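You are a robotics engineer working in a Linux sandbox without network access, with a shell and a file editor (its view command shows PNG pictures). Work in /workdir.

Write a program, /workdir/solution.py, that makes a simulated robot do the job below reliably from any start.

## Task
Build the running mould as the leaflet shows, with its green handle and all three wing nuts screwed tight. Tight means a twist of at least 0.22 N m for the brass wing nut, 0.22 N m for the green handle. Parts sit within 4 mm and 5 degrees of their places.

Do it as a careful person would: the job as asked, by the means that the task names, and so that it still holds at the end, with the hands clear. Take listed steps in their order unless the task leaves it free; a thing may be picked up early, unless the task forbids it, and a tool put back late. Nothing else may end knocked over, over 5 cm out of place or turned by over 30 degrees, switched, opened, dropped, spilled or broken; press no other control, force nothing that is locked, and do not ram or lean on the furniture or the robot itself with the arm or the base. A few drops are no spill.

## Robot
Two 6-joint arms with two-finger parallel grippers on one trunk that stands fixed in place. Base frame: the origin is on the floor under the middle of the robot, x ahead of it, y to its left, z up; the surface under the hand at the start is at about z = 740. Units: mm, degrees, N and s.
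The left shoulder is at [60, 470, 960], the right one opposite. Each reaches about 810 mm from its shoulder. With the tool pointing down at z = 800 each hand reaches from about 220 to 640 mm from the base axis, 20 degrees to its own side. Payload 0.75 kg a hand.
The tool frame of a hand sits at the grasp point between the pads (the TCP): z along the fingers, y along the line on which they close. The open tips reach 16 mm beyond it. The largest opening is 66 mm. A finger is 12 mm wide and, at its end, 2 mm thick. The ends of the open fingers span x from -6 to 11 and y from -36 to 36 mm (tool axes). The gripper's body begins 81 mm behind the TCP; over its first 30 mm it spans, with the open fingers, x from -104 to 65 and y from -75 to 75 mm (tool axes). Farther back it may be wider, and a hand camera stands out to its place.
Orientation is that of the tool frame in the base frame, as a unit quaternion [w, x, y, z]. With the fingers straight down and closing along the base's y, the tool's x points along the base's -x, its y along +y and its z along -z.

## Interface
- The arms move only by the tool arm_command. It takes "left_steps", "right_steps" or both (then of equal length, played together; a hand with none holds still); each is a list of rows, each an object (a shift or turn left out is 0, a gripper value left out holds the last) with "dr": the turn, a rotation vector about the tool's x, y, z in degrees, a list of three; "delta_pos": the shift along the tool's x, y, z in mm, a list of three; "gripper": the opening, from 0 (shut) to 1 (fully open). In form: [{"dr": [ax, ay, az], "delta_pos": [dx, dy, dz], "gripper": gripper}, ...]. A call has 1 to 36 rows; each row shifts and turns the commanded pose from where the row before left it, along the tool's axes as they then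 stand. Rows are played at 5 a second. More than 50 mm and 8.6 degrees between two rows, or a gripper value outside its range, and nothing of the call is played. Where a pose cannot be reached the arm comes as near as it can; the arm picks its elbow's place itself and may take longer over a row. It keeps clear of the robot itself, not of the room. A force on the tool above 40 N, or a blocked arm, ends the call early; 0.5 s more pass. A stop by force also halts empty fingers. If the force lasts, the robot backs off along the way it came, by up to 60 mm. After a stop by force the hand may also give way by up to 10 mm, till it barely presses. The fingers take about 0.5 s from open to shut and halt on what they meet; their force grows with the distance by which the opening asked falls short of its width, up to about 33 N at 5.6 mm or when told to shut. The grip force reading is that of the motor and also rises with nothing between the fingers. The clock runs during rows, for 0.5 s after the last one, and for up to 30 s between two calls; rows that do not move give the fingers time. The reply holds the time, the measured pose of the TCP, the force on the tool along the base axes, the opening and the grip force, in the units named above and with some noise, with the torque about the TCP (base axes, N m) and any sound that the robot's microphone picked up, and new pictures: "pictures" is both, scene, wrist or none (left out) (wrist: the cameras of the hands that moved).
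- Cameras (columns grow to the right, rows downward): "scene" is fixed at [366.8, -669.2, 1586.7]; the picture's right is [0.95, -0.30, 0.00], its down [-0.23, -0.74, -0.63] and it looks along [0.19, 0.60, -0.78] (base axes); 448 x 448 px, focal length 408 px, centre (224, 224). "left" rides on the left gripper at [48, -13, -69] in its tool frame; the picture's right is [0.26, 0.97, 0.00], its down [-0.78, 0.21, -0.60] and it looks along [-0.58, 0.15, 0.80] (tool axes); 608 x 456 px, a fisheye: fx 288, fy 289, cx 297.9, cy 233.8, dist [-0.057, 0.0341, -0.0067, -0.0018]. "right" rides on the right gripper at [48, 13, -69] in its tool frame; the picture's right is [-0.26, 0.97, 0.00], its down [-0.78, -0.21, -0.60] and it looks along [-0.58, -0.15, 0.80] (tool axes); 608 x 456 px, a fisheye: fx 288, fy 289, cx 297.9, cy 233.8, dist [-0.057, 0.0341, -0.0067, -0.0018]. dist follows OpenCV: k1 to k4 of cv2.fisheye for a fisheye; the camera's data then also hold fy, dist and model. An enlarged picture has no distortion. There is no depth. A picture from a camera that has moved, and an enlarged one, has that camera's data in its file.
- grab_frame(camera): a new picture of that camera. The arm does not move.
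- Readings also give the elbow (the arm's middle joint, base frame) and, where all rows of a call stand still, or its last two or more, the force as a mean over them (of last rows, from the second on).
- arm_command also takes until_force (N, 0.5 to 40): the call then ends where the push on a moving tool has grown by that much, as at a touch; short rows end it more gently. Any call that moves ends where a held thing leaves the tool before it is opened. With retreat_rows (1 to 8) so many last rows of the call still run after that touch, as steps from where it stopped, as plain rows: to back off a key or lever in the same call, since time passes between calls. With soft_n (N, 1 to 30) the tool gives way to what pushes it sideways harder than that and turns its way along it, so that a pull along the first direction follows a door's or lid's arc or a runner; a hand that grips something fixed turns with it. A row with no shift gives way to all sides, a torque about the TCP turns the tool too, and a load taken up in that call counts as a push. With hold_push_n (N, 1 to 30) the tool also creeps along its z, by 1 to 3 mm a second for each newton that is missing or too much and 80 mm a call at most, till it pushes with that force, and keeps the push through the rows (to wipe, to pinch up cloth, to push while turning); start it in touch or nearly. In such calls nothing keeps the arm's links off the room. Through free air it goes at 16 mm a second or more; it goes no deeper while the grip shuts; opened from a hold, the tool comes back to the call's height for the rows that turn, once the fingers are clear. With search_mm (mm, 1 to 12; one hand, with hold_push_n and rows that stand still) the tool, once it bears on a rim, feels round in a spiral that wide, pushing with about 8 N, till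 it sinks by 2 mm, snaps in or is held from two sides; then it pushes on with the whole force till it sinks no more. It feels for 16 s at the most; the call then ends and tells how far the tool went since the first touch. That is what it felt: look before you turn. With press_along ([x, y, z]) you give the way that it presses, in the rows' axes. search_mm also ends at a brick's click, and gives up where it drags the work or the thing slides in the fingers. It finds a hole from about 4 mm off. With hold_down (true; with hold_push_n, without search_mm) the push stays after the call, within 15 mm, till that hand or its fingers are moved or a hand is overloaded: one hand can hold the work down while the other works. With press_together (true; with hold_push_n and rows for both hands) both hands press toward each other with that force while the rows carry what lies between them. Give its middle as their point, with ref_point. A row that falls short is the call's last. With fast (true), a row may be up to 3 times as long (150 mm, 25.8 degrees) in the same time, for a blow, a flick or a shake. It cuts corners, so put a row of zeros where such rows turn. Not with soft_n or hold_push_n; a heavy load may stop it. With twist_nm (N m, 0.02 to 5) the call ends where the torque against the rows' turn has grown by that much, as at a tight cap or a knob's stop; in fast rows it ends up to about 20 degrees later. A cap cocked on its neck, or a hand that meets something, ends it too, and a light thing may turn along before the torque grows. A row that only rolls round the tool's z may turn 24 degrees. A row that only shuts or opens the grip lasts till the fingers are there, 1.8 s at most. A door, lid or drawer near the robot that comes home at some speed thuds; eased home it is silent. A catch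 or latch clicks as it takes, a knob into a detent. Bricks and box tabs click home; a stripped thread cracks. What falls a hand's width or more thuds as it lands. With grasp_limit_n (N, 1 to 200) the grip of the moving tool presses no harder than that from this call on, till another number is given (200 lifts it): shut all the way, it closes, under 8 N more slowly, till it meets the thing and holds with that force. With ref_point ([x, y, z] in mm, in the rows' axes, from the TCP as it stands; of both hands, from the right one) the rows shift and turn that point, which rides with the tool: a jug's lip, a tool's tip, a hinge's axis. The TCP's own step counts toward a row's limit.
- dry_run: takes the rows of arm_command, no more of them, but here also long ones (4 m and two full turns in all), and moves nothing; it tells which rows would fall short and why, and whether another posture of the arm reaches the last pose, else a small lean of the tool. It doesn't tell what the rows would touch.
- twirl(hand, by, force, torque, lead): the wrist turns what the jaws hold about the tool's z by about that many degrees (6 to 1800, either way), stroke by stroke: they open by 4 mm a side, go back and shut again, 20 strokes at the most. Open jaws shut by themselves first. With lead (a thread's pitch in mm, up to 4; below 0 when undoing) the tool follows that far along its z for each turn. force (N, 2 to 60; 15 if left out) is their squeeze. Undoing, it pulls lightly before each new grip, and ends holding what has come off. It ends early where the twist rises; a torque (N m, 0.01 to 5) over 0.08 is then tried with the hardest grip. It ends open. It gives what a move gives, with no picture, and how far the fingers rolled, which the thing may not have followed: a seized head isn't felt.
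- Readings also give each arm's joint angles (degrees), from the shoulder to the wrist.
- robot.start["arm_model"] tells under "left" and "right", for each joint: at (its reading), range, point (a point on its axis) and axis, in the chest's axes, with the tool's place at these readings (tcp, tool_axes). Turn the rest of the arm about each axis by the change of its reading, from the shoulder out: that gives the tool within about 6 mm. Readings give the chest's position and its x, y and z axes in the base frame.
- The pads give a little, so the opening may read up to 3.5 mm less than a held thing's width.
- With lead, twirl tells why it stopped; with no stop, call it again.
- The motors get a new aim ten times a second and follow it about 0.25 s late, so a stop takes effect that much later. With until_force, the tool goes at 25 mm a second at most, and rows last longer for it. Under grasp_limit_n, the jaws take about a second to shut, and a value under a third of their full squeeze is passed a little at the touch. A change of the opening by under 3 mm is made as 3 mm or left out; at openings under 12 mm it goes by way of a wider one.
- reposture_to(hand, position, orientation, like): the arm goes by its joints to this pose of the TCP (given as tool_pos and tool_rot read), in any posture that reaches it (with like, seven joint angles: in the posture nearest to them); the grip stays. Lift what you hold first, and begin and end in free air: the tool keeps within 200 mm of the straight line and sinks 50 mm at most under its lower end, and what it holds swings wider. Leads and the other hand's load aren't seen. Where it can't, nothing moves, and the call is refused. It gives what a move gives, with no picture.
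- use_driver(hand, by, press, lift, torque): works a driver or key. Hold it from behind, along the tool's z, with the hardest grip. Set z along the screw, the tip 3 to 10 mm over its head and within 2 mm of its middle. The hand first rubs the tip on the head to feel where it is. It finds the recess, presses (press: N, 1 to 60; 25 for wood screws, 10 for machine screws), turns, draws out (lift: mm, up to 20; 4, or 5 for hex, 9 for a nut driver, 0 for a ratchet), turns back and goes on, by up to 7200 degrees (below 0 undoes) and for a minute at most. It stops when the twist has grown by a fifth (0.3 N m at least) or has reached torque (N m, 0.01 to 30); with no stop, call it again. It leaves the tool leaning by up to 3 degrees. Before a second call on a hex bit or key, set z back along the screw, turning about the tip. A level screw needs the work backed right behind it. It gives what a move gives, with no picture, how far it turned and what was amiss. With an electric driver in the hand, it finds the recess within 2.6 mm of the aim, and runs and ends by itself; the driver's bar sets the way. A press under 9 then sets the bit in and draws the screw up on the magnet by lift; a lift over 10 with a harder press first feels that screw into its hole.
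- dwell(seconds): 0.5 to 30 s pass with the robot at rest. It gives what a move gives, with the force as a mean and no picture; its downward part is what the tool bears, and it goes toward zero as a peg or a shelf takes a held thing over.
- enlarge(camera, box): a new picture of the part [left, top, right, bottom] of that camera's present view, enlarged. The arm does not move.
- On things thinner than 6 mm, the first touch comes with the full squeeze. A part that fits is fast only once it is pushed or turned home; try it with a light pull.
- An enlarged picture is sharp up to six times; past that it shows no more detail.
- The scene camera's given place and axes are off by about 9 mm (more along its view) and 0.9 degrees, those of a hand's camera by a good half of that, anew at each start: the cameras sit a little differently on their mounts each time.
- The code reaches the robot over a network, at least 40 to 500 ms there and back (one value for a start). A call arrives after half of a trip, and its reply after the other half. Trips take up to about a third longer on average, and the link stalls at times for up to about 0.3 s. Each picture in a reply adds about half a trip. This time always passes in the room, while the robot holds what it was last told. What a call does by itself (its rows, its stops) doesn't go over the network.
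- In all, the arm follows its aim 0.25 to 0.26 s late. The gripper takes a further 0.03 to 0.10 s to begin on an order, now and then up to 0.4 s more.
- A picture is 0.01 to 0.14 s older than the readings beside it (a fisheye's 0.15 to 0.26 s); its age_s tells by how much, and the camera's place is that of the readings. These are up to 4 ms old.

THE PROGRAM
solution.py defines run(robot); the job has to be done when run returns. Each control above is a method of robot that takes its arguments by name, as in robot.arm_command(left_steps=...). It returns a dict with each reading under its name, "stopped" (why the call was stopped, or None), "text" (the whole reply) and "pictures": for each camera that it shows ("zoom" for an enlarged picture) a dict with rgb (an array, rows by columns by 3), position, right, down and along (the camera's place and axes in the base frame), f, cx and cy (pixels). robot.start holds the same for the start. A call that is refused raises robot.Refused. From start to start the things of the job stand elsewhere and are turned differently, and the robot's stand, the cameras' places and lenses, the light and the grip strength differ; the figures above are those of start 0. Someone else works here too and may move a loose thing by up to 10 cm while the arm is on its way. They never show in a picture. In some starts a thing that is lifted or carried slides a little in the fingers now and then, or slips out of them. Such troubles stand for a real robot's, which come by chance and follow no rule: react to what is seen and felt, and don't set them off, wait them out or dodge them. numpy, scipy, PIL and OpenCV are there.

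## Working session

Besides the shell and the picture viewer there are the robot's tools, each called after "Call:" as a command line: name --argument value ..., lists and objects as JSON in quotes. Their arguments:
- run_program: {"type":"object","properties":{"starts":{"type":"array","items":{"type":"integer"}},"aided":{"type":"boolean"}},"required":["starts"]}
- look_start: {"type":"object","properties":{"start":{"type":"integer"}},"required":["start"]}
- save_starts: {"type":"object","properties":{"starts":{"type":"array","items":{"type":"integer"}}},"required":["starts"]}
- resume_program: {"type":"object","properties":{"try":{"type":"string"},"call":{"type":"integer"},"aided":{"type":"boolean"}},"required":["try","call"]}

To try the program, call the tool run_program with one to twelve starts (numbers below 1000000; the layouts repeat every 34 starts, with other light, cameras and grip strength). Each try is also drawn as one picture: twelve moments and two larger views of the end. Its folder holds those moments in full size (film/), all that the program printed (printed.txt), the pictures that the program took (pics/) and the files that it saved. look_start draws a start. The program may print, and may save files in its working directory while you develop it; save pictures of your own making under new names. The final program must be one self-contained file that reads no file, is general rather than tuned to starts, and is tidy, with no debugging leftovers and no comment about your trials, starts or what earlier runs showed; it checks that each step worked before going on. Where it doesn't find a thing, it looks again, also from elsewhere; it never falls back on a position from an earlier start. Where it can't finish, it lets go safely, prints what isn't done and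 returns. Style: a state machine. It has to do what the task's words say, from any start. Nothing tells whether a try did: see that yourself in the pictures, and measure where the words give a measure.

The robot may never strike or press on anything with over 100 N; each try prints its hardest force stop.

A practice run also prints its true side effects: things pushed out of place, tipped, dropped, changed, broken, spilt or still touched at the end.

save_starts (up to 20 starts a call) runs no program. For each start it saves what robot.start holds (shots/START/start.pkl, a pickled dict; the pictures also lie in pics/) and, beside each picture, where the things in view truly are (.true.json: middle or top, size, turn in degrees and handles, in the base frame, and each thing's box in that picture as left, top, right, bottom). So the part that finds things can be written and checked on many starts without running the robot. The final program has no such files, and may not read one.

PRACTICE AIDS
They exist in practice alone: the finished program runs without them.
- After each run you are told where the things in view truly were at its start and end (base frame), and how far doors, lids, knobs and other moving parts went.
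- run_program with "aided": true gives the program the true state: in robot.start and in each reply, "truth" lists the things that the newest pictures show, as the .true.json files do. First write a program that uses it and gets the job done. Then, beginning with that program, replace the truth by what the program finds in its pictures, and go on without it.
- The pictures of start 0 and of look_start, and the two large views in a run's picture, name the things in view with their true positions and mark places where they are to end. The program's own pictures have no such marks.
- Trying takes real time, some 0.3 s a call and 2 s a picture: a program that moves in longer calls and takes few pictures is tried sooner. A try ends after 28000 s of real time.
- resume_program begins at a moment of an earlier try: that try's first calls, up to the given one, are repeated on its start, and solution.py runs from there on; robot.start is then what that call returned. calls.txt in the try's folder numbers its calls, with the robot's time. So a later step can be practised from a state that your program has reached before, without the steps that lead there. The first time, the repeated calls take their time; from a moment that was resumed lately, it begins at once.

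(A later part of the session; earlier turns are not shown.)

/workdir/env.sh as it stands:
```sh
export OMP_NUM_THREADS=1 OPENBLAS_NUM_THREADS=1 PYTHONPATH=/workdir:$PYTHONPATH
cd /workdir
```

```bash
. /workdir/env.sh; cat src/p3_vision.py src/p4_arms.py
```

```text
# ---------------------------------------------------------------- pictures and fitting

class Body:
    """A shape at a pose; once it is mounted, it moves with its base."""

    def __init__(self, name, shape, T):
        self.name, self.shape, self.base, self.seat = name, shape, None, T

    @property
    def T(self):
        return self.seat if self.base is None else self.base.T @ self.seat

    @T.setter
    def T(self, T):
        self.seat = T if self.base is None else inv(self.base.T) @ T

    def mount(self, base):
        T, self.base = self.T, base
        self.T = T

    @property
    def centre(self):
        return apply(self.T, self.shape.centre)

    def at(self, T):
        return Body(self.name, self.shape, T)


class View:
    """A picture, the pose of its camera, and the parts of the robot that may be in its way."""

    def __init__(self, picture, T, blinds=()):
        self.rgb, self.T, self.blinds = picture['rgb'], T, list(blinds)
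        self.focal = np.array([picture['f'], picture.get('fy', picture['f'])])
        self.middle = np.array([picture['cx'], picture['cy']]) - 0.5
        self.lens = picture.get('dist')
        self.size = np.array(self.rgb.shape[1::-1])
        self.cache = {}

    @property
    def centre(self):
        return self.T[:3, 3]

    def _stretch(self, angle):
        k, a = self.lens, np.minimum(angle * angle, 1.8)
        return 1 + a * (k[0] + a * (k[1] + a * (k[2] + a * k[3])))

    def project(self, points):
        local = (points - self.T[:3, 3]) @ self.T[:3, :3]
        if self.lens is None:
            return local[..., :2] / np.maximum(local[..., 2:], 1e-3) * self.focal + self.middle
        off = np.maximum(norm(local[..., :2]), 1e-9)
        angle = np.arctan2(off, local[..., 2])
        return local[..., :2] * (angle * self._stretch(angle) / off)[..., None] * self.focal + self.middle

    def rays(self, pixels):
        flat = (pixels - self.middle) / self.focal
        if self.lens is None:
            local = unit(np.concatenate([flat, np.ones_like(flat[..., :1])], -1))
        else:
            angle = off = np.maximum(norm(flat), 1e-9)[..., None]
            for _ in range(5):
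                angle = off / self._stretch(angle)
            local = np.concatenate([flat / off * np.sin(angle), np.cos(angle)], -1)
        return local @ self.T[:3, :3].T

    def ground(self, pixels, z=BENCH):
        rays = self.rays(pixels)
        return self.centre + rays * (z - self.centre[2]) / np.minimum(rays[..., 2:], -1e-3)

    def shows(self, pixels, margin=3):
        inside = ((pixels >= margin) & (pixels < self.size - 1 - margin)).all(-1)
        if self.lens is not None:
            inside &= norm(pixels - self.middle) < IMAGE_CIRCLE - margin
        return inside

    def sees(self, points, bodies=()):
        """Which points lie in the picture with none of these bodies or the robot before them."""
        seen = self.shows(self.project(points))
        for body, grow in [(b, -0.2) for b in bodies] + [(b, 0.8) for b in self.blinds]:
            towards = body.centre - self.centre
            along = np.clip((points - self.centre) @ towards / norm(points - self.centre) ** 2, 0, 1)
            near = seen & (norm((points - self.centre) * along[:, None] - towards) < body.shape.radius + 2)
            if near.any():
                back = inv(body.T)
                seen[near] = ~body.shape.hides(apply(back, self.centre), apply(back, points[near]), grow)
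        return seen

    def smooth(self):
        if 'smooth' not in self.cache:
            self.cache['smooth'] = cv2.GaussianBlur(np.sqrt(self.rgb.astype(np.float32) + 8), (0, 0), 0.7)
        return self.cache['smooth']


IMAGE_CIRCLE = 292


def sample(image, pixels):
    """The image between its pixels; pixels has two leading axes."""
    return cv2.remap(image, pixels.astype(np.float32), None, cv2.INTER_LINEAR, borderMode=cv2.BORDER_REPLICATE)


def edge_points(view, body, bodies, spacing):
    """Points so many pixels apart on the body's visible edges: their edge, share along it and place."""
    edges = body.shape.contours(apply(inv(body.T), view.centre))
    whole = np.flatnonzero(np.isfinite(edges).all((1, 2)))
    ends = apply(body.T, edges[whole])
    lengths = norm(np.diff(unit(ends - view.centre), axis=1))[:, 0] * view.focal[0]
    run = np.concatenate([[0], np.cumsum(lengths)])
    at = np.arange(spacing / 2, run[-1], spacing)
    index = np.searchsorted(run, at) - 1
    share = (at - run[index]) / lengths[index]
    points = ends[index, 0] + share[:, None] * (ends[index, 1] - ends[index, 0])
    seen = view.sees(points, bodies)
    return whole[index[seen]], share[seen], edges[whole[index[seen]]]


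class Edges:
    """The steps of colour that a picture shows across a body's edges, up to reach pixels off."""

    def __init__(self, view, body, bodies, reach, spacing=5.0):
        self.view, self.body = view, body
        self.index, self.share, ends = edge_points(view, body, bodies, spacing)
        self.points = ends[:, 0] + self.share[:, None] * (ends[:, 1] - ends[:, 0])
        if not len(ends):
            return
        self.pixels = view.project(apply(body.T, self.points))
        along = unit(view.project(apply(body.T, self.points + 0.1 * unit(ends[:, 1] - ends[:, 0]))) - self.pixels)
        self.across = along[:, ::-1] * [1, -1]
        offsets = np.arange(-reach - 2, reach + 3)
        line = self.pixels[:, None] + self.across[:, None] * offsets[:, None]
        profile = sum(sample(view.smooth(), line + k * along[:, None]) for k in (-1.5, 0, 1.5)) / 3
        step = norm(profile[:, 2:] - profile[:, :-2])
        left, mid, right = step[:, :-2], step[:, 1:-1], step[:, 2:]
        peak = (mid >= left) & (mid > right) & view.shows(line[:, 2:-2])
        strength = np.where(peak, np.clip((mid - 0.22) / 0.6, 0, 1), 0)
        place = offsets[2:-2] + 0.5 * (right - left) / np.maximum(2 * mid - left - right, 1e-6)
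        best = np.argsort(-np.where(peak, mid, 0), 1)[:, :4]
        self.strength = np.take_along_axis(strength, best, 1)
        self.offset = np.take_along_axis(np.where(peak, place, 0), best, 1)

    def misses(self, width):
        """For each point: how far it lies from its likeliest step, and that step's weight."""
        moved = ((self.view.project(apply(self.body.T, self.points)) - self.pixels) * self.across).sum(1)
        miss = moved[:, None] - self.offset
        weight = self.strength / (1 + (miss / width) ** 2) ** 2
        best = weight.argmax(1)[:, None]
        return np.take_along_axis(miss, best, 1)[:, 0], np.take_along_axis(weight, best, 1)[:, 0]

    def slopes(self):
        """The points in the room, and how their misses grow as they move along its axes."""
        points = apply(self.body.T, self.points)
        pixels = self.view.project(points + 0.01 * np.vstack([np.zeros(3), np.eye(3)])[:, None])
        return points, ((pixels[1:] - pixels[0]) * self.across).sum(-1).T / 0.01


def nudge(thing, step):
    thing.T = shifted(turned(thing.T, rmat(step[3:]), thing.centre), step[:3])


def slack(shifts, turns, axes=np.eye(3)):
    """The weight of a guess that may be off by so much along and about these axes."""
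    return block_diag(*(axes @ np.diag(np.ones(3) / np.square(off)) @ axes.T for off in (shifts, turns)))


def fit(views, loose, fixed=(), reaches=(8, 4, 2), spacing=5.0):
    """Moves bodies till their edges lie on those in the pictures; loose maps each to its slack.

    Returns for each body the share of its edge points that found an edge, and their number.
    """
    bodies = sorted(loose, key=lambda body: body.base is None)
    seats = [body.seat for body in bodies]
    slot = {body: slice(6 * i, 6 * i + 6) for i, body in enumerate(bodies)}
    prior = block_diag(*(loose[body] for body in bodies))
    for reach in reaches:
        found = [Edges(view, body, bodies + list(fixed), reach, spacing) for view in views for body in bodies]
        found = [edges for edges in found if len(edges.points)]
        for width in (0.7 * reach, 0.45 * reach, 0.35 * reach):
            guesses = [body.at(body.T @ inv(body.seat) @ seat) for body, seat in zip(bodies, seats)]
            drift = np.concatenate([np.r_[b.centre - g.centre, rvec(b.T[:3, :3] @ g.T[:3, :3].T)] for b, g in zip(bodies, guesses)])
            H, g = prior, prior @ drift
            for edges in found:
                miss, weight = edges.misses(width)
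                points, slopes = edges.slopes()
                J = np.zeros((len(miss), len(prior)))
                for body in {edges.body, edges.body.base} & set(bodies):
                    J[:, slot[body]] = np.hstack([slopes, np.radians(np.cross(points - body.centre, slopes))])
                weight = weight / (0.7 + 0.3 * reach) ** 2
                H, g = H + J.T @ (J * weight[:, None]), g + J.T @ (weight * miss)
            step = -np.linalg.solve(H, g)
            for body in bodies:
                nudge(body, step[slot[body]])
    result = {}
    for body in bodies:
        weights = np.concatenate([edges.misses(1.5)[1] for edges in found if edges.body is body] + [[]])
        result[body] = float(weights.sum() / max(len(weights), 1)), len(weights)
    return result


# ---------------------------------------------------------------- arms

LIMITS = np.array([[-170, 170], [-100, 69.5], [4, 172], [-172, 172], [5, 124], [-172, 172]], float)
FRICTION, LOAD_FRICTION = np.array([0.26, 0.13, 0.13, 0.08, 0.07, 0.29]), 0.48
SOFTNESS = np.array([0, 0.107, 0.099, 0.4, 0.29, 0])
MASSES = dict(slipper=0.22, stock=0.12, template=0.1, brace=0.04, nut=0.015, handle=0.02)
ERROR_SIZES = np.array([2.5] * 6 + [1.5, 1.5, 3, 0.5, 0.5] + [5] * 3 + [0.5] * 3)
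UPPER_ARM, FOREARM, HAND = np.array([59.55, 0, 300]), 300.0, 199.7
OPEN = 66.0


def picture_pose(picture):
    axes = np.array([picture['right'], picture['down'], picture['along']]).T
    return pose(Rotation.from_matrix(axes).as_matrix(), picture['position'])


class Arm:
    """An arm's readings, what it was told, and the errors that lie between its readings and the room."""

    def __init__(self, name, start):
        self.name, self.side = name, 1 if name == 'right' else -1
        self.shoulder = np.array([60.0, -470 * self.side, 960])
        self.errors = np.zeros(len(ERROR_SIZES))
        self.picture = start['pictures'][name]
        self.mount = inv(self.reported(start)) @ picture_pose(self.picture)
        self.read(start)
        self.opening, self.adrift = OPEN, True
        self.load = self.hold = self.grasp = self.sureness = None
        self.told(self.aim_for(self.q))

    def reported(self, reply):
        w, x, y, z = reply[self.name + '_tool_rot']
        return pose(Rotation.from_quat([x, y, z, w]).as_matrix(), reply[self.name + '_tool_pos'])

    def read(self, reply):
        self.q = self.fused(np.delete(np.array(reply[self.name + '_joint angles'], float), 2), self.reported(reply))
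        self.width, self.force = reply[self.name + '_width'], np.array(reply[self.name + '_force'])

    def fused(self, q, T):
        """Joint angles that agree best with these angles and this reported pose."""
        axes, points, reached = self.chain(q)
        J = np.vstack([np.radians(np.cross(axes, reached[:3, 3] - points)).T, axes.T])
        miss = np.r_[T[:3, 3] - reached[:3, 3], rvec(T[:3, :3] @ reached[:3, :3].T)]
        weight = np.repeat([0.1, 0.035], 3) ** -2.0
        return q + np.linalg.solve(J.T @ (J * weight[:, None]) + np.eye(6) / 0.03 ** 2, J.T @ (weight * miss))

    def chain(self, q):
        """The joints' axes, a point on each, and the tool's pose, as the robot reckons them."""
        waist = rz(self.side * q[0])
        elbow = self.shoulder + waist @ ry(q[1]) @ UPPER_ARM
        forearm = waist @ ry(q[1] + q[2])
        wrist = elbow + forearm[:, 2] * FOREARM
        rolled = forearm @ rz(self.side * q[3])
        R = rolled @ ry(q[4]) @ rz(self.side * q[5])
        axes = [self.side * Z, waist[:, 1], waist[:, 1], self.side * forearm[:, 2], rolled[:, 1], self.side * R[:, 2]]
        return np.array(axes), np.array([self.shoulder] * 2 + [elbow] + [wrist] * 3), pose(R, wrist + R[:, 2] * HAND)

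    def aim_for(self, q, way=0):
        """The aim that brings the soft joints to a posture against weight and friction, each moving this way."""
        axes, points, T = self.chain(q)
        weights = [(0.81, points[2], 2), (1.09, points[3], 3), (0.95, apply(T, [-27, 0, -80]), 6)]
        if self.load:
            weights.append((MASSES[self.load.name], apply(T @ self.hold, self.load.shape.centre), 6))
        sag = SOFTNESS * sum(mass * (np.cross(place - points, 9.81e-3 * Z) * axes).sum(1) * (np.arange(6) < joints)
                             for mass, place, joints in weights)
        return q + sag + way * (FRICTION + LOAD_FRICTION * np.abs(sag))

    def told(self, aim):
        self.aim, self.sent = aim, self.chain(aim)[2]

    def row(self, aim):
        """The row that takes the arm's aim there; what the robot rounds off is made up in the next."""
        step = inv(self.sent) @ self.chain(aim)[2]
        moving = np.r_[[(aim != self.aim)[:5].any()] * 5, (aim != self.aim).any()]
        shift, turn = np.split(np.r_[step[:3, 3].round(1), rvec(step).round(2)] * moving, 2)
        self.aim, self.sent = aim, self.sent @ pose(rmat(turn), shift)
        return dict(delta_pos=shift.tolist(), dr=turn.tolist(), gripper=self.opening / OPEN)

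    def base(self):
        tilt = rmat([*self.errors[9:11], 0])
        return pose(tilt, self.shoulder + self.errors[6:9] - tilt @ self.shoulder)

    def tool(self, q=None):
        """Where the tool truly is at these readings."""
        return self.base() @ self.chain((self.q if q is None else q) + self.errors[:6])[2]

    def eye(self):
        """The camera's true pose in the tool frame."""
        return pose(rmat(self.errors[14:]), self.errors[11:14]) @ self.mount

    def camera(self, q=None):
        return self.tool(q) @ self.eye()

    def postures(self, poses):
        """The readings at which the tool truly has these poses; nan where it cannot get."""
        poses = inv(self.base()) @ poses
        wrist = poses[..., :3, 3] - HAND * poses[..., :3, 2] - self.shoulder
        waist, out, upper = np.arctan2(wrist[..., 1], wrist[..., 0]), norm(wrist[..., :2]), norm(UPPER_ARM)
        cosine = (norm(wrist) ** 2 - upper ** 2 - FOREARM ** 2) / (2 * upper * FOREARM)
        bend = np.arccos(np.where(np.abs(cosine) <= 1, cosine, np.nan))
        lean = np.arctan2(out, wrist[..., 2]) - np.arctan2(FOREARM * np.sin(bend), upper + FOREARM * np.cos(bend))
        cw, sw, cp, sp = np.cos(waist), np.sin(waist), np.cos(lean + bend), np.sin(lean + bend)
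        forearm = np.stack([cw * cp, sw * cp, -sp, -sw, cw, 0 * cw, cw * sp, sw * sp, cp], -1).reshape(cw.shape + (3, 3))
        M, kink = forearm @ poses[..., :3, :3], np.arctan2(UPPER_ARM[0], UPPER_ARM[2])
        q = np.stack([self.side * waist, lean - kink, bend + kink, self.side * np.arctan2(M[..., 1, 2], M[..., 0, 2]),
                      np.arccos(np.clip(M[..., 2, 2], -1, 1)), self.side * np.arctan2(M[..., 2, 1], -M[..., 2, 0])], -1)
        q = (np.degrees(q) - self.errors[:6] + 180) % 360 - 180
        return np.where(((q > LIMITS[:, 0]) & (q < LIMITS[:, 1])).all(-1)[..., None], q, np.nan)

    def spared(self, goal):
        """A posture with the tool at the goal's place that spares the shoulder a small move, in which it would jerk."""
        stuck = self.q[1] - goal[1]
        if abs(stuck) > 0.5:
            return goal
        axes, points, T = self.chain(goal)
        J = np.vstack([np.radians(np.cross(axes, T[:3, 3] - points)).T, 1.2 * axes.T])
        return goal + np.insert(np.linalg.lstsq(np.delete(J, 1, 1), -stuck * J[:, 1], rcond=None)[0], 1, stuck)

    def effort(self, a, b):
        """How many rows at full speed lie between two postures."""
        poses = [self.chain(q)[2] for q in np.linspace(a, b, 4)]
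        return 3 * max(max(np.array(gap(A, B)) / [43, 7.4]) for A, B in zip(poses, poses[1:]))

    def bridge(self, a, b):
        """The aims that lead from aim a to aim b in steps that a row can take."""
        if (a[:5] == b[:5]).all():
            short = abs(a[5] - b[5]) < 23
        else:
            short = (np.array(gap(self.chain(a)[2], self.chain(b)[2])) < [49, 8.4]).all() and np.abs(a - b).max() < 25
        return [b] if short else self.bridge(a, (a + b) / 2) + self.bridge((a + b) / 2, b)

    def raised(self, q, rise):
        """A posture like q with the hand about so much higher."""
        lean = np.degrees(rise / max(norm((self.chain(q)[1][3] - self.shoulder)[:2]), 250))
        return np.clip(q + [0, -lean, 0, 0, lean * np.cos(np.radians(q[3])), 0], LIMITS[:, 0], LIMITS[:, 1])

    def hand(self, T=None, width=None, whole=True):
        shape = hand_shape(round(self.width if width is None else width), whole)
        return Body(self.name, shape, self.tool() if T is None else T)

    def limbs(self, q=None):
        """Points along the arm, each the middle of a ball of radius LIMB."""
        points, T = self.chain((self.q if q is None else q) + self.errors[:6])[1:]
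        return apply(self.base(), np.vstack([np.linspace(points[1], points[2], 7), np.linspace(points[2], points[3], 9)[1:],
                                             points[3] + 40 * T[:3, 2]]))


LIMB = 42.0


# ---------------------------------------------------------------- calibration on the bench's texture

MAP_STEP, MAP_CORNER, MAP_SIZE = 1.25, np.array([150.0, -800.0]), (600, 1280)


def disc(size):
    return cv2.getStructuringElement(cv2.MORPH_ELLIPSE, (size, size))


def bench_pixels(view):
    """The picture's log brightness, and where it shows the bare bench."""
    red, green, blue = np.moveaxis(np.log(cv2.GaussianBlur(view.rgb.astype(np.float32), (0, 0), 0.8) + 4), 2, 0)
    teal, cool = (green + blue) / 2 - red, blue - green
    core = (teal > 0.3) & (green > 3.55) & (cool > -0.2)
    if core.sum() < 500:
        return red, np.zeros_like(core)
    usual_teal, usual_cool = np.median(teal[core]), np.median(cool[core])
    core = (teal > 0.4 * usual_teal) & (green > 3.55) & (cool > usual_cool - 0.25)
    bench = cv2.morphologyEx(cv2.morphologyEx(core.astype(np.uint8), cv2.MORPH_OPEN, disc(3)), cv2.MORPH_CLOSE, disc(11))
    other = ((teal < -0.1) | (cool < usual_cool - 0.35) | (green < 3.4)).astype(np.uint8)
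    return red, cv2.erode(bench & ~cv2.morphologyEx(other, cv2.MORPH_OPEN, disc(2)), disc(7)) > 0


def bench_map(view):
    """The bench's fine texture as this view shows it from above, and where it shows it."""
    cells = (np.moveaxis(np.mgrid[:MAP_SIZE[0]:4, :MAP_SIZE[1]:4], 0, 2) + 1.5) * MAP_STEP + MAP_CORNER
    points = np.insert(cells, 2, BENCH, 2)
    blur = norm(points - view.centre) ** 2 / (view.centre[2] - BENCH) / view.focal[0]
    coarse = np.dstack([view.project(points), blur]).astype(np.float32)
    fine = cv2.resize(coarse, MAP_SIZE[::-1], interpolation=cv2.INTER_LINEAR)
    brightness, bench = bench_pixels(view)
    shown = cv2.remap(bench.astype(np.float32), fine[..., :2].copy(), None, cv2.INTER_NEAREST) * (fine[..., 2] < 3.2)
    texture = sample(np.ascontiguousarray(brightness), fine[..., :2]) * shown
    near, wide = (cv2.GaussianBlur(texture, (0, 0), s) / (cv2.GaussianBlur(shown, (0, 0), s) + 1e-4) for s in (1, 7))
    return (near - wide) * shown, shown


def matching_spots(first, second, reach, half=14, stride=22):
    """Pairs of places on two maps of the bench that show the same spot."""
    size, rim = 2 * half + 1, half + reach
    usable = (cv2.blur(first[1], (size, size)) > 0.93) & (cv2.blur(second[1], (size, size)) > (0.93 if reach < 10 else 0.5))
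    pairs = []
    for i, j in np.argwhere(usable[rim:-rim:stride, rim:-rim:stride]) * stride + rim:
        likeness = cv2.matchTemplate(second[0][i - rim:i + rim + 1, j - rim:j + rim + 1],
                                     first[0][i - half:i + half + 1, j - half:j + half + 1], cv2.TM_CCOEFF_NORMED)
        a, b = np.unravel_index(likeness.argmax(), likeness.shape)
        if not 0.6 < likeness[a, b] < 0.9999 or min(a, b) == 0 or max(a, b) == 2 * reach:
            continue
        c = likeness[a - 1:a + 2, b - 1:b + 2]
        twist = (c[2, 2] + c[0, 0] - c[2, 0] - c[0, 2]) / 4
        bend = -np.array([[c[2, 1] + c[0, 1] - 2 * c[1, 1], twist], [twist, c[1, 2] + c[1, 0] - 2 * c[1, 1]]])
        if np.linalg.eigvalsh(bend)[0] > 0.015:
            shift = np.linalg.solve(bend, [c[2, 1] - c[0, 1], c[1, 2] - c[1, 0]]) / 2 + [a - reach, b - reach]
            pairs.append([[i, j], shift + [i, j]])
    if len(pairs) < 8:
        return None
    pairs = np.array(pairs) * MAP_STEP + MAP_CORNER
    agree = cv2.findHomography(pairs[:, 0], pairs[:, 1], cv2.RANSAC, 1.0 if reach < 10 else 2.0)[1].ravel() > 0
    return np.insert(pairs[agree], 2, BENCH, 2) if agree.sum() >= 8 else None


def ground_slopes(view, pixels):
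    """Where pixels lie on the bench, and how these places move with the view's six degrees of freedom."""
    points = view.ground(pixels)
    ray = points - view.centre
    moves = np.concatenate([np.broadcast_to(np.eye(3), (len(ray), 3, 3)), np.radians(np.cross(np.eye(3), ray[:, None]))], 1)
    return points[:, :2], (moves[..., :2] - moves[..., 2:] * (ray[:, :2] / ray[:, 2:])[:, None]).transpose(0, 2, 1)


def difference(A, B):
    return np.r_[A[:3, 3] - B[:3, 3], rvec(A[:3, :3] @ B[:3, :3].T)]


def adjust(arms, views, matches, width):
    """One step of the bundle adjustment of the views' poses and the arms' errors; returns the misses."""
    count, first = len(ERROR_SIZES), 6 * len(views)
    H, g, misses = np.zeros((first + 2 * count,) * 2), np.zeros(first + 2 * count), []

    def add(slots, J, miss, weight):
        H[np.ix_(slots, slots)] += J.T @ (J * weight[:, None])
        g[slots] += J.T @ (weight * miss)

    for i, j, *pixels in matches:
        (here, A), (there, B) = ground_slopes(views[i], pixels[0]), ground_slopes(views[j], pixels[1])
        misses.append(norm(here - there))
        add(np.r_[6 * i:6 * i + 6, 6 * j:6 * j + 6], np.concatenate([A, -B], 2).reshape(-1, 12), (here - there).ravel(),
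            np.repeat(2 / (1 + (misses[-1] / width) ** 2), 2))
    for k, arm in enumerate(arms):
        slots, errors = first + count * k + np.arange(count), arm.errors
        add(slots, np.eye(count), errors, ERROR_SIZES ** -2.0)
        for i, view in enumerate(views):
            if view.arm is arm:
                expected, slopes = arm.camera(view.q), []
                for step in 0.01 * np.eye(count):
                    arm.errors = errors + step
                    slopes.append(difference(expected, arm.camera(view.q)) / 0.01)
                arm.errors, miss = errors, difference(view.T, expected) / VIEW_SLACK
                add(np.r_[6 * i:6 * i + 6, slots], np.hstack([np.eye(6), np.transpose(slopes)]) / VIEW_SLACK[:, None], miss,
                    np.full(6, 1 / (1 + miss @ miss / 100)))
    step = -np.linalg.solve(H, g)
    for i, view in enumerate(views):
        nudge(view, step[6 * i:6 * i + 6])
    for k, arm in enumerate(arms):
        arm.errors = arm.errors + step[first + count * k:][:count]
    return np.concatenate(misses)


VIEW_SLACK = np.repeat([0.3, 0.08], 3)


def calibrate(arms, views):
    """Finds the arms' errors from the bench's texture; tells whether the views then agree."""
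    for reach in (52, 36, 12, 4):
        maps = [bench_map(view) for view in views]
        shown = np.array([m[1][::16, ::16].ravel() for m in maps])
        overlap = shown @ shown.T * (1 - np.eye(len(views)))
        across = overlap * [[a.arm is not b.arm for a in views] for b in views]
        pairs = {tuple(sorted((i, j))) for table, most in ((overlap, 5), (across, 2))
                 for i, row in enumerate(table) for j in np.argsort(-row)[:most] if row[j] > 20}
        spots = {(i, j): matching_spots(maps[i], maps[j], reach) for i, j in pairs}
        matches = [(i, j, views[i].project(s[:, 0]), views[j].project(s[:, 1])) for (i, j), s in spots.items() if s is not None]
        if not matches:
            return False
        for width in (reach, reach / 2, reach / 4, 2, 1):
            misses = adjust(arms, views, matches, width)
    for view in views:
        view.blinds = [view.arm.hand(view.T @ inv(view.arm.eye()), view.width, False)]
    linked = {k for match in matches for k in match[:2]}
    return np.median(misses) < 0.5 and len(linked) > 0.7 * len(views)
```

```bash
. /workdir/env.sh; cat src/p5_motion.py src/p6_finding.py
```

```text
# ---------------------------------------------------------------- moving about

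PARK = np.array([-30, -35, 120, 0, 90, 0.0])
SURVEY = np.array([[-13, -14, 129, -21, 51, -59], [-6, -12, 127, -20, 54, -106], [-5, 18, 94, -23, 56, -52],
                   [41, 24, 92, -63, 80, -106], [42, 43, 61, -53, 98, -128], [56, 45, 51, -42, 54, -128],
                   [33, 28, 76, -24, 52, -148], [36, 17, 106, 65, 56, 9], [55, 10, 99, -9, 79, 41],
                   [15, 17, 82, 6, 64, 149], [-12, 10, 108, 55, 35, 133]], float)
FAR = 40.0


class Setback(Exception):
    """A move that did not work; the state machine looks again and tries once more."""


def separation(a, b):
    """How far two bodies are apart, up to FAR; below 0 where they meet."""
    least = FAR
    if norm(a.centre - b.centre) < a.shape.radius + b.shape.radius + FAR:
        for one, other in ((a, b), (b, a)):
            points = apply(inv(other.T) @ one.T, one.shape.skin)
            points = points[(np.abs(points - other.shape.centre) < other.shape.half + FAR).all(1)]
            if len(points):
                least = min(least, float(other.shape.distance(points).min()))
    return least


def limb_gap(limbs, body):
    if norm(limbs - body.centre).min() > body.shape.radius + LIMB + FAR:
        return FAR
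    return float(body.shape.distance(apply(inv(body.T), limbs)).min() - LIMB)


def arm_gap(arm, q, moving, other, their_q):
    """How near an arm and the bodies that move with it come to the other arm."""
    limbs, theirs, their_hand = arm.limbs(q), other.limbs(their_q), other.hand(other.tool(their_q))
    return min(norm(limbs[:, None] - theirs).min() - 2 * LIMB, limb_gap(limbs, their_hand),
               *(min(limb_gap(theirs, body), separation(body, their_hand)) for body in moving))


def lowest(body):
    return float(apply(body.T, body.shape.corners)[:, 2].min() - BENCH)


class Rig:
    """Both arms and the things on the bench: moves that keep clear of them, and pictures."""

    def __init__(self, robot):
        self.robot = robot
        self.arms = [Arm(name, robot.start) for name in ('left', 'right')]
        self.bodies, self.reserved, self.bench = [], [], None
        self.random = np.random.default_rng(0)

    def other(self, arm):
        return self.arms[arm is self.arms[0]]

    def call(self, control, **arguments):
        try:
            reply = getattr(self.robot, control)(**arguments)
        except self.robot.Refused as refusal:
            raise Setback(f'{control} was refused: {refusal}') from refusal
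        if 'left_tool_pos' in reply:
            for arm in self.arms:
                arm.read(reply)
                if arm.load:
                    arm.load.T = arm.tool() @ arm.hold
        return reply

    def play(self, arm, aims, **options):
        """Sends the arm's aim through these joint angles, one row each."""
        aims = [aim for a, b in zip([arm.aim] + aims, aims) for aim in arm.bridge(a, b)]
        for first in range(0, len(aims), 36):
            adrift, arm.adrift = arm.adrift, True
            try:
                reply = self.call('arm_command', **{arm.name + '_steps': [arm.row(aim) for aim in aims[first:first + 36]]}, **options)
                if reply['stopped']:
                    raise Setback(f'the {arm.name} arm was stopped: {reply["stopped"]}')
            except Setback:
                arm.told(arm.aim_for(arm.q))
                raise
            arm.adrift = adrift
        return reply

    def follow(self, arm, path, pace=1.0, relax=True):
        """Leads the readings through these postures, at this share of the full speed.

        Relaxed, the arm ends with no strain on its joints' friction, so that it stays where it is.
        """
        aims, start = [], arm.q
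        for goal in path:
            count = int(np.ceil(arm.effort(start, goal) / pace))
            way = np.clip((goal - start) / 0.06, -1, 1)
            shares = np.linspace(0, 1, max(count, 1) + 1)[1:]
            if goal is path[-1] and count > 1:
                shares = np.r_[shares[:-1], 1 - 0.45 / count, 1 - 0.12 / count, 1]
            aims += [arm.aim_for(q, way) for q in start + shares[:, None] * (goal - start)]
            start = goal
        return self.play(arm, aims + aims[-1:] + [aims[-1], arm.aim_for(start)] * relax)

    def resume(self, arm):
        """Tells the arm its aim anew, as after a stop; it has to stand in free air."""
        arm.told(arm.aim_for(arm.q))
        self.call('reposture_to', hand=arm.name, position=arm.sent[:3, 3].tolist(), like=np.insert(arm.aim, 2, 0).tolist(),
                  orientation=Rotation.from_matrix(arm.sent[:3, :3]).as_quat()[[3, 0, 1, 2]].tolist())
        arm.adrift = False

    def posture(self, arm, T):
        q = arm.postures(T)
        if np.isnan(q).any():
            raise Setback(f'the {arm.name} arm cannot reach {T[:3, 3].round()}')
        return q

    def line(self, arm, T, speed=60.0):
        """Moves the tool straight to a pose at so many mm a second."""
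        start = arm.tool()
        count = int(max(np.array(gap(start, T)) / [15, 6])) + 1
        path = [self.posture(arm, blend(start, T, share)) for share in np.linspace(0, 1, count + 1)[1:]]
        if np.abs(np.diff([arm.q] + path, axis=0)).max() > 60:
            raise Setback(f'the {arm.name} wrist would have to flip')
        return self.follow(arm, path, speed / 225)

    def settle(self, arm, T, within=0.8, tries=5, tips=circle(15, 3, 10)):
        """Corrects the aim till these points of the tool stand where they are at T; tells the miss."""
        goal = self.posture(arm, T)
        for attempt in range(tries + 1):
            miss = norm((apply(arm.tool(), tips) - apply(T, tips)) * [1, 1, 0.6]).max()
            if miss < within or attempt == tries:
                return miss
            self.follow(arm, [arm.spared(goal)], 0.2)

    def view(self, arm):
        picture = self.call('grab_frame', camera=arm.name)['pictures'][arm.name]
        view = View(picture, arm.camera(), [arm.hand(whole=False), self.other(arm).hand()])
        view.arm, view.q, view.width = arm, arm.q, arm.width
        return view

    def room(self, arm, q, moving, skip=()):
        """How near the arm and these bodies that move with it come to the things on the bench."""
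        limbs = arm.limbs(q)
        least = min(limbs[:, 2].min() - LIMB - BENCH, FAR)
        for body in self.bodies:
            if body not in skip:
                least = min(least, *(separation(part, body) for part in moving), limb_gap(limbs, body))
        return float(least)

    def clearance(self, arm, q):
        """How near the arm and its load come to the bench, the things on it and the other arm."""
        T, other = arm.tool(q), self.other(arm)
        moving = [arm.hand(T)] + ([arm.load.at(T @ arm.hold)] if arm.load else [])
        return min(self.room(arm, q, moving, [arm.load]), *map(lowest, moving), arm_gap(arm, q, moving, other, other.q))

    def passable(self, arm, path, ends, margin):
        """Whether a path keeps the margin, or near its ends no less than they have."""
        counts = [int(3 * arm.effort(a, b)) + 2 for a, b in zip(path, path[1:])]
        steps = np.vstack([np.linspace(a, b, n)[1:] for a, b, n in zip(path, path[1:], counts)])
        for index in self.random.permutation(len(steps) - 1):
            needed = min(margin, ends[0] + 2 * index - 1, ends[1] + 2 * (len(steps) - index - 2) - 1)
            if self.clearance(arm, steps[index]) < needed:
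                return False
        return True

    def route(self, arm, goal):
        """Postures that lead to the goal over and round everything."""
        ends = self.clearance(arm, arm.q), self.clearance(arm, goal)
        for margin in (30, 15):
            for attempt in range(40):
                rise = (0, 50, 100, 170)[attempt % 4]
                via = [arm.raised(arm.q, rise), arm.raised(goal, rise)] if rise else []
                if attempt >= 4:
                    middle = (arm.q + goal) / 2 + self.random.normal(size=6) * [10, 0, 0, 20, 20, 30]
                    middle[1:3] += self.random.uniform(0, 0.8, 2) * (PARK - middle)[1:3]
                    via.insert(len(via) // 2, np.clip(middle, LIMITS[:, 0] + 10, LIMITS[:, 1] - 10))
                if self.passable(arm, [arm.q] + via + [goal], ends, margin):
                    return via + [goal]
        raise Setback(f'no free way for the {arm.name} arm')

    def go(self, arm, goal):
        if arm.adrift and self.clearance(arm, arm.q) > 10:
            self.resume(arm)
        if np.abs(goal - arm.q).max() > 1:
            self.follow(arm, self.route(arm, goal), 0.7 if arm.load else 1.0)

    def grip(self, arm, opening, **options):
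        arm.opening = float(np.clip(opening, 0, OPEN))
        self.play(arm, [arm.aim] * 3, **options)

    def survey(self):
        """Pictures of the whole bench from high above it."""
        views = []
        for arm in self.arms:
            self.go(arm, PARK)
        for arm in self.arms:
            for q in SURVEY:
                self.follow(arm, [q])
                self.play(arm, [arm.aim] * 2)
                views.append(self.view(arm))
            self.follow(arm, [PARK])
        return views


# ---------------------------------------------------------------- finding things

WORK_AREA = np.array([[170.0, -680.0], [830.0, 680.0]])
LEAFLET_AREA = np.array([[600.0, -450.0], [1000.0, 450.0]])
ON_BENCH = slack([10, 10, 0.4], [0.5, 0.5, 15])
SLACKS = dict(template=slack([10, 10, 6], [8, 8, 15]), nut=slack([10, 10, 1], [4, 4, 15]), handle=slack([10, 10, 1], [4, 4, 15]))
LIES = dict(
    slipper=[(np.eye(3), 0)], rest=[(np.eye(3), 0)], leaflet=[(np.eye(3), 0)],
    stock=[(np.eye(3), 0), (ry(90), 0), (ry(-90), 0)],
    brace=[(np.eye(3), 0), (rx(90), 0)],
    nut=[(rx(90), -0.5), (np.eye(3), 0)],
    handle=[(rx(77), 0), (np.eye(3), 0)],
    template=[(ry(roll), 0) for roll in (-69, 90, 180, -25, 0, 25, 55, 125, -45, -90, -125)]
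    + [(rx(pitch), 0) for pitch in (-13, -7, 7, 13)] + [(np.eye(3), 12), (ry(-75), 8), (ry(-59), 0)])


def ramp(value, low, high):
    return np.clip((value - low) / (high - low), 0, 1)


def colours(view):
    """For each kind of thing, how much each pixel looks like it; the bench's colour is the measure."""
    if 'colours' not in view.cache:
        light = np.log(cv2.GaussianBlur(view.rgb.astype(np.float32), (0, 0), 0.7) + 6)
        bench = bench_pixels(view)[1]
        red, green, blue = np.moveaxis(light - (np.median(light[bench], 0) if bench.sum() > 2000 else np.log([66, 108, 115])), 2, 0)
        warm, yellow = (red - green).astype(np.float32), (green - blue).astype(np.float32)
        brace = ramp(warm - yellow, 0.6, 0.76)
        stock = ramp(yellow - warm, -0.48, -0.38) * ramp(yellow, 0.18, 0.28) * ramp(warm, 0.45, 0.6) * ramp(green, -0.7, -0.4)
        wood = ramp(warm, 0.55, 0.65) * ramp(yellow, 0.08, 0.16) * (1 - brace) * (1 - 0.7 * stock)
        nut = ramp(yellow - 0.5 * warm, 0.02, 0.2) * ramp(warm, 0.25, 0.45)
        found = dict(
            brace=brace, stock=stock, slipper=wood, rest=wood, nut=nut,
            handle=ramp(yellow, 0.15, 0.27) * ramp(warm, 0.5, 0.35),
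            template=np.maximum(ramp(warm, 0.3, 0.48), ramp(warm - green, 0.4, 0.6)) * ramp(yellow, 0.17, 0.1)
            * ramp(warm, 0.72, 0.6) * ramp(green, -0.9, -0.6),
            leaflet=ramp(warm, 0.35, 0.5) * ramp(green, 0, 0.3),
            bench=ramp(warm, 0.45, 0.25) * ramp(yellow, 0.2, 0.1) * ramp(warm - green, 0.6, 0.4))
        view.cache['colours'] = {name: (255 * image).astype(np.uint8) for name, image in found.items()}
    return view.cache['colours']


def open_pixels(view, bodies):
    """Where a picture shows the room with neither the robot nor these bodies in the way."""
    pixels = np.moveaxis(np.mgrid[2:view.size[1]:4, 2:view.size[0]:4][::-1], 0, 2) - 0.5
    ends = view.centre + 900 * view.rays(pixels).reshape(-1, 3)
    free = view.sees(ends, bodies).reshape(pixels.shape[:2]).astype(np.uint8)
    return cv2.resize(cv2.erode(free, disc(3)), tuple(view.size), interpolation=cv2.INTER_NEAREST)


def bench_outline(views):
    """The corners of the bench top, as far as the views show it."""
    shown = sum(bench_map(view)[1] for view in views) > 1.5
    shown = cv2.morphologyEx(shown.astype(np.uint8), cv2.MORPH_OPEN, disc(15))
    corners = cv2.convexHull(np.argwhere(shown).astype(np.int32))[:, 0] * MAP_STEP + MAP_CORNER
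    return Shape().solid(np.vstack([np.insert(corners, 2, z, 1) for z in (0, 2000)])).done(500)


def colour_volume(views, name, corner, cells, step, known):
    """For each cell of a grid: the share of the views that show the thing's colour there, not the bench."""
    flat = (np.moveaxis(np.indices(cells[:2] + (1,)), 0, 3)[:, :, 0] * step + corner).astype(np.float32)
    shown, against = np.zeros((2,) + cells, np.float32)
    for view in views:
        evidence = np.dstack([colours(view)[name], colours(view)['bench']]) * open_pixels(view, known)[..., None]
        for level in range(cells[2]):
            points = flat[::2, ::2] + level * step * Z
            coarse = np.dstack([view.project(points), ramp(norm(points - view.centre), 800, 300) / 255]).astype(np.float32)
            fine = cv2.warpAffine(coarse, np.eye(2, 3) * 2, cells[1::-1], borderMode=cv2.BORDER_REPLICATE)
            seen = cv2.remap(evidence, fine[..., :2].copy(), None, cv2.INTER_LINEAR)
            shown[..., level] += fine[..., 2] * seen[..., 0]
            against[..., level] += fine[..., 2] * seen[..., 1]
    return shown / (shown + 2 * against + 0.1 + 0.03 * len(views))


@functools.cache
def probes(name):
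    """Points within a thing's shape, and points just outside it."""
    shape = SHAPES[name]
    rim = np.clip(shape.radius / 6, 4, 12)
    points = shape.centre + np.random.default_rng(0).uniform(-1, 1, (40000, 3)) * (shape.half + 2 * rim)
    if name == 'leaflet':
        points = points[(points[:, 2] > 0) & (points[:, 2] < 20) & (points[:, 1] < -50)]
    distance = shape.distance(points)
    return points[distance < 0][:120], points[(distance > 0.6 * rim) & (distance < 1.4 * rim)][:120]


def resting(shape, R, place, lift=0.0):
    """The pose of a shape that is turned by R and lies on the bench with its middle over a place."""
    p = np.append(place[:2], 0) - R @ shape.centre
    return pose(R, [p[0], p[1], BENCH + lift - (shape.corners @ R[2]).min()])


def guesses(views, name, region, bench, known, most):
    """The poses on the bench that best match where the thing's colour is seen."""
    shape, (inner, outer) = SHAPES[name], probes(name)
    step = 3.0 if shape.radius < 40 else 4.0
    tall = max(apply(resting(shape, R, Z, lift), inner)[:, 2].max() - BENCH for R, lift in LIES[name])
    corner = np.append(region[0] - shape.radius - 20, BENCH + 1.5)
    cells = tuple(np.ceil(np.append(region[1] + shape.radius + 20 - corner[:2], tall + 14) / step).astype(int) + 1)
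    volume = colour_volume(views, name, corner, cells, step, known)
    span = int(min(shape.radius / 2, 100 if name == 'leaflet' else 30) / step)
    near = cv2.dilate(cv2.blur(volume.max(2), (3, 3)), disc(2 * span + 1))
    places = np.argwhere(near[::2, ::2] > 0.25) * 2
    spots = np.insert(places * step + corner[:2], 2, BENCH, 1)
    places = places[((spots[:, :2] >= region[0]) & (spots[:, :2] <= region[1])).all(1)
                    & (bench.distance(spots) < {'rest': -35, 'slipper': -25, 'leaflet': 100}.get(name, 0))]
    strides, volume, found = np.array([cells[1] * cells[2], cells[2], 1]), volume.ravel(), []
    patches = places // (8 if name == 'template' else 2) @ [1000, 1]
    for (R, lift), yaw in itertools.product(LIES[name], range(0, 360, 24 if shape.radius < 40 else 5)):
        T, score = resting(shape, rz(yaw) @ R, np.zeros(2), lift), 0
        for points, weight in ((inner, 1), (outer, -0.6)):
            offsets = np.rint((apply(T, points) - [0, 0, corner[2]]) / step).astype(int)
            offsets = offsets[(offsets[:, 2] >= 0) & (offsets[:, 2] < cells[2])] @ strides
            score = score + weight * volume.take(places[:, :1] * strides[0] + places[:, 1:] * strides[1] + offsets, mode='clip').mean(1)
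        order = np.argsort(-score)
        for index in order[np.sort(np.unique(patches[order], return_index=True)[1])[:12]]:
            found.append((score[index], shifted(T, np.append(places[index] * step + corner[:2], 0))))
    chosen = []
    for score, T in sorted(found, key=lambda f: -f[0]):
        if len(chosen) == most or score < 0.12:
            break
        apart = np.array([norm(apply(T, inner[:12]) - apply(other, inner[:12])).mean() for other in chosen])
        if (apart > 2.5 * step).all() and (apart < 1.5 * shape.radius).sum() < 10:
            chosen.append(T)
    return chosen


def nearest_views(views, body, known, most):
    """The views that show most of a body, and largest."""
    points = apply(body.T, probes(body.name)[0][:30])
    worth = [view.sees(points, known).mean() / norm(view.centre - body.centre) for view in views]
    return [views[i] for i in np.argsort(worth)[::-1][:most] if worth[i] > 0]


def colour_share(views, body, known):
    """Of what the views show where the body is taken to be: the share that has its colour."""
    points, shares = apply(body.T, probes(body.name)[0]), []
    for view in views:
        column, row = np.rint(view.project(points[view.sees(points, known)])).astype(int).T
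        shares.append((colours(view)[body.name][row, column] + 255.0 - colours(view)['bench'][row, column]) / 510)
    return float(np.concatenate(shares + [[0]]).mean())


def refine(views, body, known, reaches=(8, 4, 2), loose=None):
    """Fits the body to the views; returns how well they agree with it, from 0 to 1."""
    edges, count = fit(views, {body: SLACKS.get(body.name, ON_BENCH) if loose is None else loose}, known, reaches)[body]
    return edges * count / (count + 3) * colour_share(views, body, known)


def find(views, name, region, bench, known, count=1):
    """Up to count things of this name, apart from the known ones; the best first."""
    scored = []
    for T in guesses(views, name, region, bench, known, 30 if name == 'template' else 8 + 6 * count):
        body = Body(name, SHAPES[name], T)
        scored.append((refine(nearest_views(views, body, known, 4), body, known, (12, 8, 4, 2)), body))
    found = []
    for score, body in sorted(scored, key=lambda s: -s[0]):
        sure = sum(other.score > 0.6 for other in found) >= count
        if len(found) < count + 2 and not sure and score > 0.2 and not any(overlap(body, other) for other in found + known):
            body = polish(views, body, known)
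            found += [] if any(overlap(body, other) for other in found + known) else [body]
    return sorted((body for body in found if body.score > 0.38), key=lambda body: -body.score)[:count]


def overlap(body, other):
    return (other.shape.distance(apply(inv(other.T) @ body.T, probes(body.name)[0])) < 0).mean() > 0.25


def polish(views, body, known, rounds=3):
    """The best fit among a body's pose and the poses that are easily mistaken for it."""
    views = nearest_views(views, body, known, 6)
    if body.shape.radius < 40:
        twins = [turned(body.T, rz(yaw), body.centre) for yaw in range(0, 360, 45)]
    else:
        twins = [body.T] + [body.T @ pose(None, way * 6 * np.eye(3)[body.shape.half.argmax()]) for way in (-1, 1)]
        if body.name in ('rest', 'leaflet'):
            twins += [body.T @ pose(None, way * np.eye(3)[body.shape.half[:2].argmin()]) for way in (-21, -14, -7, 7, 14, 21)]
        if body.name == 'leaflet':
            twins += [body.T @ pose(None, way * X) for way in (-45, -30, -15, 15, 30, 45)]
        if body.name == 'slipper':
            twins += [turned(T, rz(180), body.centre) for T in twins]
        if body.name == 'template':
            twins += [turned(body.T, rmat(roll * body.T[:3, 1]), body.centre) for roll in (-10, 10)]
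            twins += [body.T @ pose(rz(180), [0, y, 0]) for y in (137, 157, 177)]
    twins = [body.at(T) for T in twins]
    for twin in twins:
        twin.score = refine(views, twin, known, (5, 3, 2, 2))
    best = max(twins, key=lambda twin: twin.score)
    again = rounds > 1 and best.score < 0.6 and norm(best.centre - body.centre) > 4
    return polish(views, best, known, rounds - 1) if again else best
```

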